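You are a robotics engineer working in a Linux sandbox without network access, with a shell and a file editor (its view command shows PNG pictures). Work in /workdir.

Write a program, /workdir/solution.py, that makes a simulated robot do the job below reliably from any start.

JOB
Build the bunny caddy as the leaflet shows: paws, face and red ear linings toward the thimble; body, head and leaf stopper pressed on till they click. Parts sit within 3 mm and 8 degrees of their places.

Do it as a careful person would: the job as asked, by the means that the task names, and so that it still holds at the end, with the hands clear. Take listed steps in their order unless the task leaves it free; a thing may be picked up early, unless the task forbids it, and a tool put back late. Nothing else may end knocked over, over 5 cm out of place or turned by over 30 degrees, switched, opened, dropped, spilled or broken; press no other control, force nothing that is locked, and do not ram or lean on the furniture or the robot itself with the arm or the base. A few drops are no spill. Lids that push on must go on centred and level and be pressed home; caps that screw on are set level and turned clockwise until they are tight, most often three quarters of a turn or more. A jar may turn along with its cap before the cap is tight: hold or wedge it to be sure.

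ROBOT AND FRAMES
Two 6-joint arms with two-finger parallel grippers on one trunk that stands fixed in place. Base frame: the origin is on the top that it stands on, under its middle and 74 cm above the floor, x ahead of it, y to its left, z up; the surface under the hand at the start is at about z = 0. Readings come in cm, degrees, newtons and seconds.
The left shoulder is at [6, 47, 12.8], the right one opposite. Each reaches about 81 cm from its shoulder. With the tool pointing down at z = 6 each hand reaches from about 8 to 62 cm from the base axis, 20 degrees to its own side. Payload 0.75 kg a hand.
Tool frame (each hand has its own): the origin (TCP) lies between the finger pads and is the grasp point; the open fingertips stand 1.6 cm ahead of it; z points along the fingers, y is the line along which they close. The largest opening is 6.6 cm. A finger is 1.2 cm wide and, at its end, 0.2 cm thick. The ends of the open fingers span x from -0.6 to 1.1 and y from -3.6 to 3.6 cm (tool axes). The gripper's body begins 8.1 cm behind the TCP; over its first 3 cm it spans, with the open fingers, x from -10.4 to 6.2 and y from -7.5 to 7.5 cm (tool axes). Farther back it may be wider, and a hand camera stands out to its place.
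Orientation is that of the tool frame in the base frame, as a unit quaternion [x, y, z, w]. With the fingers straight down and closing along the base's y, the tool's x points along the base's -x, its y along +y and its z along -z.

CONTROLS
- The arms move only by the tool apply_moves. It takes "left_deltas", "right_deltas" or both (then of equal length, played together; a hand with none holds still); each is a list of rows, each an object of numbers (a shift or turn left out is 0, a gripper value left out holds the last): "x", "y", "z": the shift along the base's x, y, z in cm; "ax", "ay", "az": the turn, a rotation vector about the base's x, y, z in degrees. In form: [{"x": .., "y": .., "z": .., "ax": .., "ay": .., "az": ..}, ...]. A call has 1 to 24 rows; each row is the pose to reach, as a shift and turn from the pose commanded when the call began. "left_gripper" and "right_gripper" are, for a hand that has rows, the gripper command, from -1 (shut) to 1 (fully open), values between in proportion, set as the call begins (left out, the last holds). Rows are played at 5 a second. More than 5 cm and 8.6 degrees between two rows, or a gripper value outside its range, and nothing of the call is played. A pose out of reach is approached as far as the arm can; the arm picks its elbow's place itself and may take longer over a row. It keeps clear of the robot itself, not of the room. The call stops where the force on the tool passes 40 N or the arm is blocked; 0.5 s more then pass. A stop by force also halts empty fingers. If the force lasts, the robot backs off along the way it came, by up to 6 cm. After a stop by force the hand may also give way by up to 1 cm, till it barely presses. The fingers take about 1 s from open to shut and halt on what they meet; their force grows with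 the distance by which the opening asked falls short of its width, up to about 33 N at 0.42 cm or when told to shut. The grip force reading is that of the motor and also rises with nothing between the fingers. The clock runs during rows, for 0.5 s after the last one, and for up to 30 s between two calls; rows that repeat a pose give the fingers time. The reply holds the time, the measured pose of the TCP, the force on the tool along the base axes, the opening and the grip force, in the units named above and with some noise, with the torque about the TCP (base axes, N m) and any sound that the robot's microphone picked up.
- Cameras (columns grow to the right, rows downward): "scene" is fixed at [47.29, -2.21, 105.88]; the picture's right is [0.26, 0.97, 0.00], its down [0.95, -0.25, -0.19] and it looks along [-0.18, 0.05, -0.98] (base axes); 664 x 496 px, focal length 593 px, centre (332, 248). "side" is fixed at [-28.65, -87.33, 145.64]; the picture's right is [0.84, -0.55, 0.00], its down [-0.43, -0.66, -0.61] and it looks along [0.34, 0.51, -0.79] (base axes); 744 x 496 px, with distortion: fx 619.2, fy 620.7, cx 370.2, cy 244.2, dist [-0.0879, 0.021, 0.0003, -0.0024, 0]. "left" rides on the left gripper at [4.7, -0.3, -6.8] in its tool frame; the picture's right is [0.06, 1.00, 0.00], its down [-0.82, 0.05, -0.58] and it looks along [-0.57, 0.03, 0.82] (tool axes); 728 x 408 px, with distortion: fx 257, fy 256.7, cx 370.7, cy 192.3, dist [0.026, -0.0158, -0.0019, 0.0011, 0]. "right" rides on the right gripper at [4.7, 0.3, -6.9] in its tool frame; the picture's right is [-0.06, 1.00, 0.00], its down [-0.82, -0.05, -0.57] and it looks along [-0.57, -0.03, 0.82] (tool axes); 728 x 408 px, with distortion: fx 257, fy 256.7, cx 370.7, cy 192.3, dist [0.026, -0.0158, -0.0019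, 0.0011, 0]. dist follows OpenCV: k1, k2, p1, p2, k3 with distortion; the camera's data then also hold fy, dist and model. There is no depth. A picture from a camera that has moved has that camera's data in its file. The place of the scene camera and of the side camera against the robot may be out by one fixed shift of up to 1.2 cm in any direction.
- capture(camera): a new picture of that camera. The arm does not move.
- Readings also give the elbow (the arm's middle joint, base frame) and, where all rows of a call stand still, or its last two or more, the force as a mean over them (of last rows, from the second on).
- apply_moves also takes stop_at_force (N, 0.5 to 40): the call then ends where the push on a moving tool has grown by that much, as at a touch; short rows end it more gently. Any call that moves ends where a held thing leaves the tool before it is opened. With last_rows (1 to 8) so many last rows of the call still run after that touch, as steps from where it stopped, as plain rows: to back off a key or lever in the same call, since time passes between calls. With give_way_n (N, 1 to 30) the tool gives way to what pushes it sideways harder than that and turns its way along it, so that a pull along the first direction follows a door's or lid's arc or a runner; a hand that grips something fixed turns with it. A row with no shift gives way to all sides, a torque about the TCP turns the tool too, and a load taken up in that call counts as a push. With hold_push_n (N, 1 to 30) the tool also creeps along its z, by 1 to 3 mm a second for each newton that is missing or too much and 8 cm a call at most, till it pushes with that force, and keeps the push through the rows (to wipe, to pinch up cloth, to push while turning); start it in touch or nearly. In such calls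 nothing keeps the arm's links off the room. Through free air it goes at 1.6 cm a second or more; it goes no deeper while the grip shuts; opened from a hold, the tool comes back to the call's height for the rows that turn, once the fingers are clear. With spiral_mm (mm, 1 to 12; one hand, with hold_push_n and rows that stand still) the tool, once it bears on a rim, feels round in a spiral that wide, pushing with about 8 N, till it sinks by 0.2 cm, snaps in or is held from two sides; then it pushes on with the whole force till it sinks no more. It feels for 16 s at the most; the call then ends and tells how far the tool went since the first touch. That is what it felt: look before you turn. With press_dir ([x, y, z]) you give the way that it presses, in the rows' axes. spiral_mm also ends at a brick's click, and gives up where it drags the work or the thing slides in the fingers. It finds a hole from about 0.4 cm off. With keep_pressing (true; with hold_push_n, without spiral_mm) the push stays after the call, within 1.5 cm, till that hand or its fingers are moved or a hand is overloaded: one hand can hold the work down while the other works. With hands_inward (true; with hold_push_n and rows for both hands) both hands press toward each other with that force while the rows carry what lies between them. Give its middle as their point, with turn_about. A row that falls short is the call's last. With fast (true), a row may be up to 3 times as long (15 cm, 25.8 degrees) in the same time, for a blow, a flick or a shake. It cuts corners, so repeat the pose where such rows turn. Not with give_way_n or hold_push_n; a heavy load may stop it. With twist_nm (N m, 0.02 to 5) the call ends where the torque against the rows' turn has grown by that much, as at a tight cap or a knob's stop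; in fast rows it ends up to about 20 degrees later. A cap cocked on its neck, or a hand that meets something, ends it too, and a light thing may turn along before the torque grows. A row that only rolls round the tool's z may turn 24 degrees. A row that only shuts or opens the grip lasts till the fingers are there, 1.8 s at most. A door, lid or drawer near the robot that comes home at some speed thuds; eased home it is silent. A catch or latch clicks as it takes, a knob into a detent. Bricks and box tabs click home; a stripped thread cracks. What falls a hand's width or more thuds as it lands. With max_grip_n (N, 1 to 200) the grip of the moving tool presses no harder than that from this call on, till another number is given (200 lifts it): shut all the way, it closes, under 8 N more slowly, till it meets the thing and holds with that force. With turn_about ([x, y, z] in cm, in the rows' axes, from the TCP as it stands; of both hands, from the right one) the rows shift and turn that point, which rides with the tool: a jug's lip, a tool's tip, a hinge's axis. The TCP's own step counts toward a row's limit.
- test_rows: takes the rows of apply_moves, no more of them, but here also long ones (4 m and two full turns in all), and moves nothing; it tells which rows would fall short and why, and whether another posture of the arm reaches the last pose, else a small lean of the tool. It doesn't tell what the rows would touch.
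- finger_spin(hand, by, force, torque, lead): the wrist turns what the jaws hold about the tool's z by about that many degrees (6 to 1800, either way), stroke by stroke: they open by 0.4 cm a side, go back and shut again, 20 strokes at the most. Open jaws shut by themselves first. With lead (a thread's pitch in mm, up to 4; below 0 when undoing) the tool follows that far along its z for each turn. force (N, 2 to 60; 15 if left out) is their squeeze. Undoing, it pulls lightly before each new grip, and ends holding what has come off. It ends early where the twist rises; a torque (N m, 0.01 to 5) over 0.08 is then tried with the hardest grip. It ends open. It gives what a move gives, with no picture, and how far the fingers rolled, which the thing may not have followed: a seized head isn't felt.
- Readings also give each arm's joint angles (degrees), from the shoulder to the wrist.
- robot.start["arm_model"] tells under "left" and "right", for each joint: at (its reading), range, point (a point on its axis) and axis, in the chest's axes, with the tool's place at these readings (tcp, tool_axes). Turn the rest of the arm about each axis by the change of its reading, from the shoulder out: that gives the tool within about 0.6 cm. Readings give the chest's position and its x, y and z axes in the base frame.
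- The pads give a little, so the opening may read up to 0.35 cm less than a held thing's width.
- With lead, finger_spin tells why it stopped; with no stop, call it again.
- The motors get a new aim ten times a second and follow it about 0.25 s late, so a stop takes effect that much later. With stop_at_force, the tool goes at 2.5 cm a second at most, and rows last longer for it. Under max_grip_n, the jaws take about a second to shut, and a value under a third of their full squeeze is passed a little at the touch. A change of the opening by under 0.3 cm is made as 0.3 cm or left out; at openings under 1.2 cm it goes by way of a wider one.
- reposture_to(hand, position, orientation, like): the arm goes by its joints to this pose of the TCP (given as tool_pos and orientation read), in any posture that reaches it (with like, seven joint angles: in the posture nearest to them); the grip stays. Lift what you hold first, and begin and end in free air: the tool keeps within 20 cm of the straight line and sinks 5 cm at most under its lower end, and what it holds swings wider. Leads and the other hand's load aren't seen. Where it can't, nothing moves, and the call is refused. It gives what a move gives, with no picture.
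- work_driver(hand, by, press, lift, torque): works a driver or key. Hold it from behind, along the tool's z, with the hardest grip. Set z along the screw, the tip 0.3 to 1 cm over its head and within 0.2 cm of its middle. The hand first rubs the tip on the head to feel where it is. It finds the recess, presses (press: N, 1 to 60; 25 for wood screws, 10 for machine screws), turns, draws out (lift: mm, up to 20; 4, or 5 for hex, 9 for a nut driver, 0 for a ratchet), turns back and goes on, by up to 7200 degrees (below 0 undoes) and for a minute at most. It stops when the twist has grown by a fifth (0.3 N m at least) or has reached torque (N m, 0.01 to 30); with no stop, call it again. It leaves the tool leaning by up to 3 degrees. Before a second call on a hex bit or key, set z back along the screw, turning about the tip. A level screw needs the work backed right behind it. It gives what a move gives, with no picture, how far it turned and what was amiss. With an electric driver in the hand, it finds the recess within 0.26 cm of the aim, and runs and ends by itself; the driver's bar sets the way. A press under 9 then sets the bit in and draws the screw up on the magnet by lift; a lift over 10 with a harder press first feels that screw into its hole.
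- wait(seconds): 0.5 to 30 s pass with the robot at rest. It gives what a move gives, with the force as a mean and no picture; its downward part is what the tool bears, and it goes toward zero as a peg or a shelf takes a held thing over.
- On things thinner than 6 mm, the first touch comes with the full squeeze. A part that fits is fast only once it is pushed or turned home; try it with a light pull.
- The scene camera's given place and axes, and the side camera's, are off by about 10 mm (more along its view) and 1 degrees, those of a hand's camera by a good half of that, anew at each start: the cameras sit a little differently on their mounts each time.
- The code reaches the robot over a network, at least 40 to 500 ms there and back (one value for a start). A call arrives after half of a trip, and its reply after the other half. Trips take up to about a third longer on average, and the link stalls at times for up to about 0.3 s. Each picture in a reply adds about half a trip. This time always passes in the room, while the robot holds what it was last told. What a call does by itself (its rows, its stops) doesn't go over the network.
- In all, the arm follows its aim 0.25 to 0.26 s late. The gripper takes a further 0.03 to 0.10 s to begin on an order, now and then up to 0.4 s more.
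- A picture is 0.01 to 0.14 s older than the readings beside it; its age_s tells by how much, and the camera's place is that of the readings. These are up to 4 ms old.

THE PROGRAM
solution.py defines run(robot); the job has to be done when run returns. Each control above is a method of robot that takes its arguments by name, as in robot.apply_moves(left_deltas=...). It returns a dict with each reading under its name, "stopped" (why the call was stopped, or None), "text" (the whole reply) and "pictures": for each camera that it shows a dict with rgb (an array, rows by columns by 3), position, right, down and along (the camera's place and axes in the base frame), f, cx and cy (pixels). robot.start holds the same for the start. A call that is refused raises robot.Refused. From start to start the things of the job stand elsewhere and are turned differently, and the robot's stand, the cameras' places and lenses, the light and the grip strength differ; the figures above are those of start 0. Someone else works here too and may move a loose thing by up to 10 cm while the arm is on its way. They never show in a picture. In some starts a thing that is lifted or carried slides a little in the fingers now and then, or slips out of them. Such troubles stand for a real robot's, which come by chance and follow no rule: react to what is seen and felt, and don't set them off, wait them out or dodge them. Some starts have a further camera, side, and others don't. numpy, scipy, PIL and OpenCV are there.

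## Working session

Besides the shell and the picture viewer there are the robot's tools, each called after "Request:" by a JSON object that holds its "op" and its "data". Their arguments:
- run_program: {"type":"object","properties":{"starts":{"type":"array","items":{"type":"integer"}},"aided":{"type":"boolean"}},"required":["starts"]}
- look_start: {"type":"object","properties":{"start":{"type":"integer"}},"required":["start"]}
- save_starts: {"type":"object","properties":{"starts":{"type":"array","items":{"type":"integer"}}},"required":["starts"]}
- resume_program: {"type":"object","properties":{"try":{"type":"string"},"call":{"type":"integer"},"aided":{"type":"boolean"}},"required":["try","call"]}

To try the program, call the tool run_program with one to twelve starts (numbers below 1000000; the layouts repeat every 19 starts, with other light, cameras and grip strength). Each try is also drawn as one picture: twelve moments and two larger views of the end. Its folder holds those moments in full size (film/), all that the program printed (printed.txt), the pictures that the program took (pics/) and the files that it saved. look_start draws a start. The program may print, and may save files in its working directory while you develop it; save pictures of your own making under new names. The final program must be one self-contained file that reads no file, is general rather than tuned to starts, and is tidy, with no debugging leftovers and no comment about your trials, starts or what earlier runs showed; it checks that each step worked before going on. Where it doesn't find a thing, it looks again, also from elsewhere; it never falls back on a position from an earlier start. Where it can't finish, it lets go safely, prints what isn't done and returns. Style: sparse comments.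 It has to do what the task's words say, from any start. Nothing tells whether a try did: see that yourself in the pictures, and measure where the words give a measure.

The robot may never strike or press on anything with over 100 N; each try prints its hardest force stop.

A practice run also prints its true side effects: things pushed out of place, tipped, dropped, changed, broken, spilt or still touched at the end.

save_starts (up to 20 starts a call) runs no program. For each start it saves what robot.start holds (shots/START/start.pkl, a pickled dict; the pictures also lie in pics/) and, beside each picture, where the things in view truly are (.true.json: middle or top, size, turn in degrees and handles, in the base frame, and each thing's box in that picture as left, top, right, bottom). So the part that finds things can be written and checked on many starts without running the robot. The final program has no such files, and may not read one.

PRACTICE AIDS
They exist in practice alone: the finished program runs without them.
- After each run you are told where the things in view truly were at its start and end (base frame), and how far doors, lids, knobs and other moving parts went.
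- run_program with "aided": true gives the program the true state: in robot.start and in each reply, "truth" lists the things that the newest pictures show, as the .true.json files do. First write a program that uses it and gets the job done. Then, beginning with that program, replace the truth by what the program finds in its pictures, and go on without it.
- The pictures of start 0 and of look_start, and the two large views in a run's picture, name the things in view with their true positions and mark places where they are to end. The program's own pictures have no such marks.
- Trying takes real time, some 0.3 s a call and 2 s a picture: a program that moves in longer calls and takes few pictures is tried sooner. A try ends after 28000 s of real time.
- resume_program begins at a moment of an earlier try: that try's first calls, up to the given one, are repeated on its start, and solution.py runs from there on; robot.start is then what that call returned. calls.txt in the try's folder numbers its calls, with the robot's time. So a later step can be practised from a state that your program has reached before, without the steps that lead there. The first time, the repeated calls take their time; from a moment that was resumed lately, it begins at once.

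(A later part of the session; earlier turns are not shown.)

```bash
cd /workdir && cat find.py grip.py parts.py main.py
```

```text
from calib import *


# ---------------------------------------------------------------- finding things

class Mosaic:
    """What several views show above a patch of the table."""

    STEP = 0.5

    def __init__(self, views, solids=(), low=(-6, -66), high=(68, 66)):
        self.views, self.solids, self.low = views, solids, np.array(low, float)
        self.xs, self.ys = (np.arange(a, b, self.STEP) for a, b in zip(low, high))
        self.layers = {}

    def layer(self, z):
        """For each view: the cells it shows at height z, their pixels, colours and weights."""
        if z not in self.layers:
            X = grid(self.xs, self.ys, [z])
            self.layers[z] = []
            for view in self.views:
                cells = np.flatnonzero(norm(X - view.eye) < min(55, 3 * view.eye[2]))
                cells = cells[view.shows(X[cells])]
                rays = X[cells] - view.eye
                cells = cells[cast_all(self.solids, view.eye, unit(rays))[0] > norm(rays) - 2]
                uv = view.pixels(X[cells])
                self.layers[z].append((view, cells, X[cells], view.colours(uv), 25 / np.maximum(norm(X[cells] - view.eye), 20)))
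        return self.layers[z]

    def mean(self, z, judge):
        total, weight = np.zeros((2, len(self.xs) * len(self.ys)))
        for view, cells, X, F, w in self.layer(z):
            total[cells] += w * judge(view, X, F)
            weight[cells] += w
        return (total / (weight + 0.4)).reshape(len(self.xs), -1)

    def votes(self, paint, z):
        return self.mean(z, lambda view, X, F: likeness(F, paint))

    def ball_votes(self, radius, z):
        def ringed(view, X, F):
            score = np.zeros(len(X))
            cream = likeness(F, CREAM) > 0.3
            X = X[cream, None]
            u = unit(np.cross(X - view.eye, view.pose[:3, 1] + 0.01))
            v = unit(np.cross(X - view.eye, u))
            a = 2 * np.pi * spaced(12, 1)[:, None]
            ring = u * np.cos(a) + v * np.sin(a)
            A, B = (view.colours(view.pixels(X + r * ring)) for r in (radius - 0.4, radius + 0.5))
            edge = np.clip((contrast(A, B) - 0.03) / 0.12, 0, 1) * likeness(A, CREAM)
            score[cream] = np.sqrt(edge * np.roll(edge, 6, 1)).mean(1)
            return score

        return self.mean(z, ringed)

    def peaks(self, layers, size, least, most):
        blob = np.max([gaussian_filter(votes, 0.35 * size / self.STEP) - 0.7 * gaussian_filter(votes, 1.6 * size / self.STEP)
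                       for votes in layers], 0)
        i, j = np.nonzero((blob == maximum_filter(blob, 7)) & (blob > least))
        order = np.argsort(-blob[i, j])[:most]
        return np.c_[self.xs[i], self.ys[j]][order]

    def plan(self, probes, yaws, z):
        """The score and pose at which probes (paint, weight, points) agree best with the table, best first."""
        maps = [self.votes(paint, z).astype('f4') for paint, _, _ in probes]
        best, turned = np.full(maps[0].shape, -9.0), np.zeros(maps[0].shape)
        for yaw in yaws:
            score = 0
            for votes, (_, weight, points) in zip(maps, probes):
                cells = np.rint(np.array(points) @ rz(yaw)[:2, :2].T / self.STEP).astype(int) + 55
                kernel = np.zeros((111, 111), 'f4')
                np.add.at(kernel, tuple(cells.T), weight / len(cells))
                score = score + cv2.filter2D(votes, -1, kernel, borderType=cv2.BORDER_CONSTANT)
            turned, best = np.where(score > best, yaw, turned), np.maximum(score, best)
        i, j = np.nonzero(best == maximum_filter(best, 31))
        return [pose([self.xs[i[k]], self.ys[j[k]], 0], rz(turned[i[k], j[k]])) for k in np.argsort(-best[i, j])]


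def frame(w, h, n=9):
    s = np.linspace(-0.5, 0.5, n)
    return np.vstack([grid(s * w, [-h / 2, h / 2]), grid([-w / 2, w / 2], s * h)])


BASE_PLAN = [(MINT, 1, frame(19, 11)), (MINT, -1, frame(23.5, 15)), (MINT, -0.3, [CARROT_HOLE, THIMBLE_PEG, BODY_PEG])]
BOARD_PLAN = [(FELT, 1, frame(21.5, 19.5)), (FELT, -1, frame(25, 23)), (FELT, -0.5, frame(11, 1.5) + [0, 7]),
              (BROWN, 0.5, frame(11, 1.5) + [0, 7])]
LEAFLET_PLAN = [(WHITE, 1, grid(np.arange(-20, 21, 2), [0.7, 1.5])), (WHITE, -1, grid(np.arange(-20, 21, 2), [-0.7, -2])),
                (WHITE, -0.3, grid([-22, 22], [0.7, 1.5]))]


def nearest_views(views, point, solids, most):
    def shows(view):
        rays = point + grid(*[(-0.7, 0.7)] * 3) - view.eye
        return (view.shows(rays + view.eye) & (cast_all(solids, view.eye, unit(rays))[0] > norm(rays) - 2.5)).mean() > 0.6

    return sorted(filter(shows, views), key=lambda view: norm(view.eye - point))[:most]


def fit_flat(thing, guesses, views, others=()):
    """Puts a thing that lies flat at the best of the guesses, refined; tells the score."""
    found = []
    for thing.pose in guesses:
        seen = sorted(views, key=lambda view: -view.shows(at(thing.pose, thing.shape.cloud)).mean()
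                      / norm(view.eye - at(thing.pose, thing.shape.middle)))[:5]
        score = Fit({thing: FLAT}, seen, others, (10, 7, 4, 3, 2), STILL).score[thing]
        found.append((score, thing.pose))
    score, thing.pose = max(found, key=lambda pair: pair[0])
    return score


HEAD_MARKS = np.array([(-SLOT_X, 0, 2.33), (SLOT_X, 0, 2.33), (-0.98, -2.33, 0.78), (0.98, -2.33, 0.78), (0, 0, -2.2),
                       (0, -2.75, 0)])


def head_turns(centre, views, solids, rotations):
    """The rotations, best first, by how well the head's slots, eyes, hole and nose then match the views."""
    out = HEAD_MARKS @ np.swapaxes(rotations, 1, 2)
    score = np.zeros(len(rotations))
    for view in views:
        X = centre + out
        plain = np.median(view.colours(view.pixels(centre + grid(*[(-1.2, 0, 1.2)] * 3)))[:, 0])
        F = view.colours(view.pixels(X))
        there = np.clip((plain - F[..., 0] - 0.25) / 0.45, 0, 1)
        there[:, -1] = np.clip((F[:, -1, 1] - 0.14) / 0.1, 0, 1)
        facing = np.clip((unit(out) * unit(view.eye - X)).sum(-1) * 3 - 0.3, 0, 1)
        score += ((there - 0.35) * facing * view.shows(X) * (X[..., 2] > 0.6)) @ [1.5, 1.5, 1, 1, 1.5, 1]
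    return rotations[np.argsort(-score)]


def identify(part, xy, views, others, levels):
    """Puts the part in the pose near xy that fits the views best; tells the score."""
    solids = [(thing.shape, thing.pose) for thing in others]
    seen = nearest_views(views, np.r_[xy, levels[-1] + 1.5], solids, 4)
    if not seen:
        return 0
    poses = np.array([part.resting(xy, R) for R in part.rests])
    steps = np.arange(-1.6, 1.7, 0.4)
    shifts = grid(steps, steps, levels)
    scores = match(part.shape, poses, shifts, seen[:3], solids)
    merit, found = scores.max(1), [(0, None)]
    for _ in range(4):
        i = merit.argmax()
        if merit[i] < max(0.6 * scores.max(), 0.04):
            break
        part.pose = shifted(poses[i], shifts[scores[i].argmax()])
        found.append((settle_pose(part, seen, others), part.pose))
        merit[angle(poses[:, :3, 2], poses[i, :3, 2]) < 40] = 0
    score, part.pose = max(found, key=lambda pair: pair[0])
    return score


def settle_pose(part, views, others):
    """Refines a part's pose, trying the ways it may be turned in itself; tells the score."""
    def refined(T, reaches, give=LOOSE):
        part.pose = T
        return Fit({part: give}, views, others, reaches, STILL).score[part], part.pose

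    solids = [(thing.shape, thing.pose) for thing in others]
    found = [refined(part.pose, (8, 6, 4, 3, 2))]
    T = part.pose
    if part.shape is HEAD:
        centre = at(T, part.blob)
        for rotations in (rz(np.arange(0, 360, 3)), Rotation.random(20000, random_state=0).as_matrix()):
            R = head_turns(centre, views, solids, rotations)[0]
            found.append(refined(pose(centre - R @ part.blob, R), (4, 3, 2)))
    elif part.shape is BODY:
        rolled = [T @ pose(R=rz(a)) for a in range(0, 360, 10)]
        found.append(refined(best_match(BODY, rolled, np.zeros((1, 3)), views, solids, 0.15), (5, 4, 3, 2)))
    score, T = max(found, key=lambda pair: pair[0])
    plumb = UP * np.sign(T[2, 2])
    if angle(T[:3, 2], plumb) < 20:
        R, middle = swing(T[:3, 2], plumb) @ T[:3, :3], at(T, part.shape.middle)
        level = refined(pose(middle - R @ part.shape.middle, R), (4, 3, 2), np.array([3, 3, 3, 0.1, 0.1, 20]))
        if level[0] > score - 0.05:
            score, T = level
    part.pose = T
    return score


def candidates(part, mosaic):
    if part.shape is HEAD:
        return mosaic.peaks([mosaic.ball_votes(2.6, z) for z in (2.3, 3.1)], 1.2, 0.04, 10)
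    layers = [mosaic.votes(part.paint, z) ** 2 for z in (1.2, 2.3, 3.1, 4.5)]
    return mosaic.peaks(layers, part.shape.half.min() + 0.5, 0.02, 6)


def height_at(solids, xy):
    depth = cast_all(solids, np.r_[xy, 50], -UP[None])[0][0]
    return max(0, 50 - depth)


def search(part, mosaic, others):
    """Puts the part where the mosaic's views show it best; tells the score."""
    solids = [(thing.shape, thing.pose) for thing in others]
    found = []
    for xy in candidates(part, mosaic):
        if any(isinstance(t, Part) and t.shape.distance(at(inv(t.pose), np.c_[[xy] * 3, (1.5, 3, 5)])).min() < -0.2
               for t in others):
            continue
        ground = [(t.shape, t.pose) for t in others if not isinstance(t, Part) and t.shape is not LEAFLET]
        levels = np.unique([round(height_at(ground, xy + d), 1) for d in grid(*[(-1.5, 0, 1.5)] * 2)])
        found.append((identify(part, xy, mosaic.views, others, levels[levels < 2.6] if levels[0] < 2.6 else [DECK]), part.pose))
        if found[-1][0] > 0.7:
            break
    score, part.pose = max(found, key=lambda pair: pair[0], default=(0, None))
    return score


class Scout:
    """Finds the things on the table, and finds them again when they are not where they were."""

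    CLUTTER = (Shape(Hull(grid([-10, 70], [-70, 70], [0, 8.5]))), np.eye(4))
    BEYOND = (Shape(Hull([(x, y, z) for x, z in ((43, 0), (57, 29), (80, 0), (80, 29)) for y in (-35, 35)])), np.eye(4))

    def __init__(self, rig):
        self.rig, self.views = rig, []
        self.base, self.leaflet = Thing('base', BASE), Thing('leaflet', LEAFLET)
        self.boards = [Thing('bunny board', BUNNY_BOARD), Thing('notions board', NOTIONS_BOARD)]
        self.parts = kit(self.base)
        rig.things = [self.base, self.leaflet, *self.boards, *self.parts]
        cells = grid(np.arange(0, 61, 3), np.arange(-57, 58, 3), [2])
        self.cells = cells[gaps(rig.fixtures, cells, 0) > 1]

    def others(self, *things):
        return [t for t in self.rig.things if t.pose is not None and t not in things]

    def covered(self, view):
        distance = norm(self.cells - view.eye)
        return view.shows(self.cells) & (distance < min(42, 2 * view.eye[2]))

    def sweep(self, arm, views, weight, count):
        """Adds up to count views of the cells that weigh most and have been seen least."""
        rig, cells = self.rig, self.cells
        rig.park(rig.other(arm))
        for _ in range(count):
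            want = weight * 0.35 ** sum(map(self.covered, views)) * (cells[:, 1] * arm.chain.side > -8)
            if want.sum() < 0.04 * weight.sum():
                break
            targets = cells[rig.random.choice(len(cells), 200, p=want / want.sum())]
            q = rig.viewpoints(arm, targets, (22, 36), (45, 88), off_axis=(35, 58))[:300]
            framed, distance = in_sight(arm, q, cells)
            eyes = (arm.tool(q) @ arm.mount)[:, :3, 3]
            framed &= distance < np.minimum(42, 2 * eyes[:, 2:])
            best = np.argsort(-(framed @ want))[:20]
            value = np.array([(framed[k] & (cast_all(rig.fixtures + arm.bulk(q[k])[1:], eyes[k], unit(cells - eyes[k]))[0]
                                            > distance[k])) @ want for k in best])
            if len(best) and rig.go_to_one(arm, q[best[np.argsort(0.03 * effort(arm, q[best]) - value / (value.max() + 1e-9))]]):
                views.append(rig.capture(arm))

    def spot_furniture(self):
        mosaic = Mosaic(self.views)
        if self.leaflet.pose is None:
            if fit_flat(self.leaflet, mosaic.plan(LEAFLET_PLAN, np.arange(-110, -69, 2), 0)[:2], self.views) < 0.3:
                self.leaflet.pose = None
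        if any(board.pose is None for board in self.boards):
            guesses = mosaic.plan(BOARD_PLAN, np.arange(0, 360, 4), BOARD_TOP)[:3]
            for board in self.boards:
                if fit_flat(board, guesses, self.views, self.others(*self.boards)) < 0.4:
                    board.pose = None

    def spot_parts(self, parts, views):
        mosaic = Mosaic(views, [(t.shape, t.pose) for t in self.others() if t is self.leaflet])
        rack = self.boards[0].pose
        for part in sorted(parts, key=lambda part: part.shape in (HEAD, THIMBLE)):
            if part.shape is EAR and rack is not None and views is self.views:
                part.pose = rack @ pose([3.5 * np.sign(part.seat[0, 3]), 7, BOARD_TOP])
            elif search(part, mosaic, self.others(part)) < 0.45:
                part.pose = None

    def survey(self):
        rig = self.rig
        rig.unknown = [self.CLUTTER, self.BEYOND]
        self.base.pose, self.views = Calibration(rig).run()
        for count in (7, 3, 3, 3):
            for arm in rig.arms:
                self.sweep(arm, self.views, np.ones(len(self.cells)), count)
            self.spot_furniture()
            self.spot_parts([part for part in self.parts if part.pose is None], self.views)
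            if all(thing.pose is not None for thing in rig.things):
                break
        rig.unknown, self.views = [self.BEYOND] * (self.leaflet.pose is None), []

    def forget(self, part):
        part.last = at(part.placed(self.rig.tools()), part.shape.middle)
        if part.holder:
            part.holder.load = None
        part.pose = part.holder = None

    def look_round(self, last):
        """Takes more and more views, in widening circles round last."""
        rig, views = self.rig, []
        away = norm(self.cells[:, :2] - last[:2])
        for reach, count in ((10, 3), (22, 3), (200, 7), (200, 4)):
            weight = np.exp(-(away / reach) ** 2)
            arms = [arm for arm in rig.arms if arm.load is None]
            for arm in rig.arms:
                rig.park(arm)
            known, rig.unknown = rig.unknown, rig.unknown + [self.CLUTTER]
            try:
                for arm in sorted(arms, key=lambda arm: -arm.chain.side * (weight @ self.cells[:, 1]))[:1 + (reach > 10)]:
                    self.sweep(arm, views, weight, count)
            finally:
                rig.unknown = known
            yield views

    def find(self, part):
        for views in self.look_round(self.base.pose[:3, 3] if part.last is None else part.last):
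            self.spot_parts([part], views)
            if part.pose is not None:
                return
        raise Trouble(f'the {part.name} was not found')
< truncated lines 312-325 >
...solids = self.rig.solids((part,)) + self.rig.fixtures
        room = gaps(solids, np.c_[xy, np.full(len(xy), 0.4)], 0, within=9)
        score = room - 0.08 * np.abs(xy[:, 1]) - 0.05 * np.abs(xy[:, 0] - 26)
        for _ in range(4):
            best = score.argmax()
            if room[best] > part.shape.radius + 1:
                yield xy[best]
            score[norm(xy - xy[best]) < 12] = -99
from find import *


# ---------------------------------------------------------------- choosing a grip

STANDOFF, LIFT, PAD_X, TIGHT = 4.0, 3.0, 0.25, 0.7


def levelled(T):
    """T turned about its own axis so that its y lies level."""
    return T @ pose(R=rz(azimuth(T[2, :3])))


def spun_like(T, other):
    """T turned about its own axis to match other as nearly as it can."""
    return pose(T[:3, 3], swing(other[:3, 2], T[:3, 2]) @ other[:3, :3])


class Grips:
    """Tool poses in a part's frame. Rows are kinds of grip; columns are turns that look alike on a round part."""

    def __init__(self, rig, part):
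        self.rig, self.part, self.margin = rig, part, 0.05
        shape, holds = part.shape, range(len(part.holds))
        turns = (0, 180) if shape is EAR else np.arange(0, 360, 10 if shape is BODY else 15)
        if shape is HEAD:
            kinds = grid(holds, [0.4], np.arange(0, 151, 12), np.arange(0, 360, 30))
        else:
            kinds = grid(holds, (0.4, 0.8, 1.1, 1.35), np.arange(0, 151, 4 if shape is EAR else 7.5), (0, 180))
        kinds = np.c_[np.array(part.holds)[kinds[:, 0].astype(int)], kinds[:, 1:]]
        if shape in (THIMBLE, SPOOL, STOPPER):
            kinds = np.vstack([kinds, grid([shape.half[2]], [shape.high[2]], (0.8, 1.1), [90], (90, -90))])
        columns = 1 if part.faced else len(turns)
        height, width, depth, tilt, roll = np.repeat(kinds, len(turns), 0).T
        poses = (pose(UP * height[:, None], leaning(np.tile(turns, len(kinds)), tilt, roll))
                 @ pose(-PAD_X * X_AXIS - UP * depth[:, None]))
        fits = np.ones(len(poses), bool)
        for more, back, least in ((0.3, 0, -0.05), (TIGHT, 1.5, 0.05), (TIGHT, 3, 0.05)):
            centres = at(poses, hand_centres(width + more) - UP * back)
            fits &= gaps([(shape, np.eye(4))], centres, HAND[:, 3]).min(1) > least
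        cost = 0.4 * depth + 1.0 * (np.abs(roll) == 90) * (shape is not HEAD)
        if shape is BODY:
            knobs = [(Shape(*shape.pieces[1:]), np.eye(4))]
            cost += 5 * np.maximum(0.1 - gaps(knobs, at(poses, hand_centres(width - 0.25)), HAND[:, 3]).min(1), 0)
        self.poses, self.fits = poses.reshape(-1, columns, 4, 4), fits.reshape(-1, columns)
        self.height, self.width, self.cost = height[::columns], width[::columns], cost[::columns]

    def held(self):
        """The one grip that the part is held with now."""
        hold, columns = copy(self), self.poses.shape[1]
        hold.poses = (pose(R=rz(np.arange(columns) * 360 / columns)) @ inv(self.part.pose))[None]
        hold.fits, hold.cost, hold.width = np.ones((1, columns), bool), np.zeros(1), np.array([self.part.holder.gap])
        hold.margin = -0.2
        return hold

    def rate(self, arm, T, seating=False):
        """How well each kind of grip suits the arm with the part at T, and the tool's pose in its best turn."""
        part = self.part
        tools = (T if part.faced else levelled(T)) @ self.poses
        tilt = angle(tools[..., :3, 2], -UP)
        valid = self.fits & (tilt < min(100, 56 + 6 * T[2, 3])) & (np.abs(tools[..., 2, 1]) < 0.45)
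        rise = T[:3, 2] * (LIFT + part.depth) if seating else UP * LIFT
        ways = np.stack([tools[valid], tools[valid] @ pose(-UP * STANDOFF), shifted(tools[valid], rise)], 1)
        q = arm.joints(ways)
        room = arm.chain.room(q).min(1)
        free = (room > 2 + 5 * self.margin) & (np.abs(q - q[:, :1]).max((1, 2)) < 50)
        clear, gap = np.full(len(q), 9.0), self.width[np.nonzero(valid)[0]] + TIGHT
        for k in range(3):
            clear[free] = np.minimum(clear[free], self.rig.clearance(arm, q[free, k], gap[free], (part,), alone=True))
            free &= clear > self.margin
        score = np.full(valid.shape, -np.inf)
        score[valid] = np.where(free, 2.5 * np.minimum(clear - 0.5, 0) + np.minimum(room / 25 - 1, 0), -np.inf)
        score -= (tilt / (50 if seating else 70)) ** 2 + 2 * np.abs(tools[..., 2, 1]) + self.cost[:, None]
        best, rows = score.argmax(1), np.arange(len(score))
        return score[rows, best], tools[rows, best]


class Move:
    """One carry by an arm: the tool's poses at its two ends, and how good it is."""

    def __init__(self, arm, here, there, seating):
        total = here[0] + there[0]
        self.kind = total.argmax()
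        self.arm, self.score, self.seating = arm, total[self.kind], seating
        self.pick, self.place = here[1][self.kind], there[1][self.kind]


def stable(part):
    """The ways in which a part may be put down."""
    upright = rests(0, rolls=range(0, 360, 45) if part.faced else (0,))
    if part.shape is HEAD:
        return upright + rests(60, rolls=(0, 180), step=60)
    lying = {BODY: rests(101.5, rolls=(-38, -142), step=45), THIMBLE: rests(95, step=30), SPOOL: rests(90, step=30),
             CUSHION: rests(90, step=30), CARROT: rests(85, step=30), STOPPER: rests(85, step=30)}.get(part.shape, [])
    return lying if part.shape in (CARROT, STOPPER, EAR) else upright + lying


def plan(grips, lying, spots):
    """The next carry: to the seat if one grip serves well, else to a resting place from which one does."""
    part, arms = grips.part, grips.rig.arms
    here = [grips.rate(arm, lying, part.engaged()) for arm in arms]
    seat = [grips.rate(arm, part.goal, seating=True) for arm in arms]

    def link(a, b, seating=False):
        return max((Move(*ends, seating) for ends in zip(arms, a, b)), key=lambda move: move.score)

    best = link(here, seat, True)
    best_score, stops = best.score, []
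    for xy in spots:
        if best_score > -4.5:
            break
        for R in stable(part):
            stops.append([grips.rate(arm, part.resting(xy, R)) for arm in arms])
            first = link(here, stops[-1])
            score = 0.4 * first.score + link(stops[-1], seat).score - 1
            if score > best_score:
                best, best_score = first, score
    if best_score == -np.inf:
        onward = [link(stop, seat).score for stop in stops]
        for stop in stops:
            first = link(here, stop)
            if first.score > -np.inf:
                score = first.score + max(link(stop, second).score + rest for second, rest in zip(stops, onward))
                if score > best_score:
                    best, best_score = first, score
    if best_score == -np.inf:
        raise Trouble(f'no grip found for the {part.name}')
    return best
from geo import *


# ---------------------------------------------------------------- the kit
# Each part has its origin under its middle and faces its -y.

DECK, BOARD_TOP = 2.3, 0.8
BODY_PEG, THIMBLE_PEG, SPOOL_PEG, CARROT_HOLE, RECESS = (0, 1.8), (1.2, -4.2), (7.4, 2.2), (7.2, -3.6), (-7.2, -1.2)
SLOT_X = 1.13
UPRIGHT = pose(R=rx(90))


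def peg(centre, radius, top):
    return Lathe([(radius, DECK, WOOD), (radius, top, WOOD), (0, top, WOOD)], centre, gap=0.15)


def pit(centre, radius, top, bottom, paint):
    return Lathe([(radius, top, paint), (radius, bottom, paint), (0, bottom, paint)], centre, gap=0.15)


def mirrored(half):
    return half + [(-x, z) for x, z in half[::-1]]


def board(length, width, top):
    return Shape(Slab(oblong(24, 22), 0, BOARD_TOP - 0.05, WOOD, gap=0.8),
                 Slab(oblong(23, 21), BOARD_TOP - 0.04, BOARD_TOP, FELT, gap=0.8),
                 Slab(oblong(length, width, 0, 7), BOARD_TOP, top, BROWN, gap=0.4))


BASE = Shape(Slab(rounded(21.6, 13.2, 2.6), 0, DECK, MINT, holes=[(*CARROT_HOLE, 0.83), (*RECESS, 2.26)]),
             peg(BODY_PEG, 0.59, 4), peg(THIMBLE_PEG, 0.59, 3.8), peg(SPOOL_PEG, 0.39, 7.25),
             pit(CARROT_HOLE, 0.83, DECK, 0.7, DARK), pit(RECESS, 2.26, DECK, 1.65, MINT))
BODY = Shape(Lathe([(0, 1.9, DARK), (0.65, 1.9, DARK), (0.65, 0, CREAM), (2.29, 0, CREAM), (2.64, 0.6, BLUE),
                    (2.72, 1.8, BLUE), (2.69, 2.6, BLUE), (2.57, 3.4, BLUE), (2.35, 4.3, CREAM), (1.81, 5.58, CREAM),
                    (1.3, 6.2, CREAM), (0.49, 6.2, WOOD), (0.49, 8.3, WOOD), (0, 8.3, WOOD)]),
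             Ball((0, 2.9, 1.3), 0.89, WHITE), *(Ball((x, -2.15, 4.2), 0.64, CREAM) for x in (-1.1, 1.1)))
COLLAR = Shape(Lathe([(0.6, 0, PINK), (2.27, 0, PINK), (2.27, 0.9, PINK), (0.6, 0.9, DARK), (0.6, 0, DARK)]))
HEAD = Shape(Ball((0, 0, 2.2), 2.6, CREAM, [(x, 0.49, 0.33) for x in (-SLOT_X, SLOT_X)], floor=0),
             Lathe([(0, 0, DARK), (0.53, 0, CREAM), (1.39, 0, CREAM)]), Ball((0, -2.55, 2.2), 0.27, PINK),
             *(Ball((x, -2.2, 2.95), 0.22, DARK) for x in (-0.98, 0.98)),
             *(Ball((x, -2.33, 1.75), 0.36, WHITE) for x in (-0.45, 0.45)))
EAR = Shape(Slab(mirrored([(0.45, 1.4), (0.85, 2.3), (1.05, 3.8), (0.95, 5.3), (0.6, 6.6), (0.25, 7.1)]),
                 -0.3, 0.3, CREAM, UPRIGHT, gap=0.15),
            Slab(mirrored([(0.45, 0), (0.45, 1.45)]), -0.3, 0.3, CREAM, UPRIGHT, gap=0.15),
            Slab(mirrored([(0.3, 2.3), (0.65, 3.8), (0.58, 5.3), (0.25, 6.4)]), 0.3, 0.31, RED, UPRIGHT, gap=0.15))
THIMBLE = Shape(Lathe([(0, 2, GOLD), (0.65, 2, GOLD), (0.8, 0, GOLD), (0.98, 0, GOLD), (0.98, 0.22, GOLD),
                       (0.88, 0.32, GOLD), (0.77, 1.92, GOLD), (0.55, 2.13, GOLD), (0, 2.2, GOLD)], gap=0.12))
SPOOL = Shape(Lathe([(0.5, 0, WOOD), (1.7, 0, WOOD), (1.7, 0.32, WOOD), (1.62, 0.32, PURPLE), (1.62, 3.88, WOOD),
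                     (1.7, 3.88, WOOD), (1.7, 4.2, WOOD), (0.5, 4.2, DARK), (0.5, 0, DARK)]))
CUSHION = Shape(Lathe([(0, 0, WOOD), (2.2, 0, WOOD), (2.2, 2.08, WOOD), (0, 2.08, WOOD)]),
                Ball((0, 0, 2.3), (2.17, 2.17, 1.68), ROSE, floor=2.0))
CARROT = Shape(Lathe([(0, 0, ORANGE), (0.6, 0, ORANGE), (0.77, 0.2, ORANGE), (0.78, 1.75, ORANGE),
                      (1.01, 3.2, ORANGE), (1.16, 4.2, ORANGE), (1.245, 5.15, ORANGE), (1.22, 6, ORANGE),
                      (1.05, 6.4, ORANGE), (0.5, 6.4, DARK), (0.5, 3, DARK), (0, 3, DARK)], gap=0.15))
STOPPER = Shape(Lathe([(0, 0, GREEN), (0.49, 0, GREEN), (0.49, 0.9, GREEN), (0.72, 0.9, GREEN), (0.7, 1.8, GREEN),
                       (0.86, 2.94, GREEN), (0.645, 3.43, GREEN), (0, 3.43, GREEN)], gap=0.12))
BUNNY_BOARD, NOTIONS_BOARD = board(13, 3, 2.2), board(14, 4, 2.4)
LEAFLET = Shape(Slab(oblong(42, 30, 0, 15), -0.04, 0, WHITE, pose(R=rx(62)), gap=1.0),
                Hull([(x, y, z) for x in (-20.5, 20.5) for y, z in ((0.5, 0), (14.3, 26), (19.3, 0))]))
POLE = Shape(Lathe([(5, 0, NONE), (5, 14, NONE), (3, 15, NONE), (3, 70, NONE), (0, 70, NONE)], gap=2))
PEDESTAL = Shape(Lathe([(10.5, 0, NONE), (10.5, 1, NONE), (7.5, 1, NONE), (7.5, 16, NONE), (0, 16, NONE)], gap=2))


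class Thing:
    """A shape at a pose; while an arm holds it, the pose is in that arm's tool frame."""

    def __init__(self, name, shape, T=None):
        self.name, self.shape, self.pose, self.holder = name, shape, T, None

    def placed(self, tools):
        return self.pose if self.holder is None else tools[self.holder] @ self.pose


def rests(*tilts, rolls=(0,), step=20):
    """Rotations for these tilts of a part's axis, all the way round."""
    return [rz(a) @ ry(tilt) @ rz(roll) for tilt in tilts for roll in rolls
            for a in (range(0, 360, step) if tilt % 180 else [0])]


class Part(Thing):
    """A loose part.

    paint shows most at the height blob, rests are the ways it may lie, and holds the heights and widths at
    which it is gripped. It ends at seat in the frame of the thing it goes on, after sliding in by depth.
    """

    def __init__(self, name, shape, paint, blob, rests, holds, on, seat, depth, lean=0, faced=False, clicks=False):
        super().__init__(name, shape)
        self.paint, self.blob, self.rests, self.holds = paint, UP * blob, rests, holds
        self.on, self.seat, self.depth, self.faced, self.clicks = on, pose(seat, ry(lean)), depth, faced, clicks
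        self.clicked, self.last = False, None

    @property
    def goal(self):
        return self.on.pose @ self.seat

    def misfit(self):
        """How it sits against its seat: cm aside, cm high, degrees of tilt and of turn."""
        T = inv(self.goal) @ self.pose
        return np.array([norm(T[:2, 3]), T[2, 3], angle(T[:3, 2], UP), abs(azimuth(T[:3, 0])) * self.faced])

    def engaged(self):
        aside, high, tilt, _ = self.misfit()
        return aside < 0.6 and high < self.depth and tilt < 25

    def in_place(self):
        loose = self.clicks and not self.clicked
        return (self.misfit() < [0.35, 0.7 if loose else 0.3, 9.5 if self.shape is EAR else 7, 4 if loose else 8]).all()

    def resting(self, xy, R, level=0):
        return pose(np.r_[xy - (R @ self.blob)[:2], level - (self.shape.cloud @ R[2]).min()], R)


def kit(base):
    """The parts in the leaflet's order."""
    body = Part('body', BODY, BLUE, 2.4, rests(0, rolls=range(0, 360, 30)) + rests(85, 101.5, rolls=(-38, -142), step=15),
                [(1.3, 5.38), (1.9, 5.44), (2.6, 5.4)], base, (*BODY_PEG, DECK), 1.7, faced=True, clicks=True)
    collar = Part('collar', COLLAR, PINK, 0.6, rests(0), [(0.5, 4.54)], body, (0, 0, 6.2), 2.1)
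    head = Part('head', HEAD, CREAM, 2.2, rests(0), [(2.2, 5.2)], body, (0, 0, 7.1), 1.2, faced=True, clicks=True)
    ears = [Part(name, EAR, RED, 4.2, rests(90, rolls=(90, -90), step=15), [(4.6, 0.6), (5.6, 0.6)],
                 head, (0.82 * side, 0, 3.38), 1.25, 15 * side, faced=True) for name, side in (('right ear', 1), ('left ear', -1))]
    thimble = Part('thimble', THIMBLE, GOLD, 1.1, rests(0, 96, 180, step=30), [(1.0, 1.67), (1.4, 1.62)],
                   base, (*THIMBLE_PEG, DECK), 1.5)
    spool = Part('spool', SPOOL, PURPLE, 2.1, rests(0) + rests(90)[:9], [(2.1, 3.3), (2.9, 3.3)],
                 base, (*SPOOL_PEG, DECK), 4.9)
    cushion = Part('pincushion', CUSHION, ROSE, 2.8, rests(0, 90, 135, 180, step=30), [(1.5, 4.4)],
                   base, (*RECESS, 1.65), 0.65)
    carrot = Part('carrot', CARROT, ORANGE, 3.6, rests(0, 84, 180, step=15), [(4.7, 2.42), (5.4, 2.48)],
                  base, (*CARROT_HOLE, 0.7), 1.6)
    stopper = Part('leaf stopper', STOPPER, GREEN, 2, rests(0, 85, 180), [(2.1, 1.5), (2.6, 1.62)],
                   carrot, (0, 0, 5.5), 0.9, clicks=True)
    return [body, collar, head, *ears, thimble, spool, cushion, carrot, stopper]
from job import *


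def run(robot):
    job = Job(robot)
    try:
        job.scout.survey()
        job.build()
    except job.mishaps as mishap:
        print('Stopped:', mishap)
    job.withdraw()
    missing = [part.name for part in job.parts if part not in job.done]
    print('Not done: ' + ', '.join(missing) if missing else 'The caddy is built.')
```

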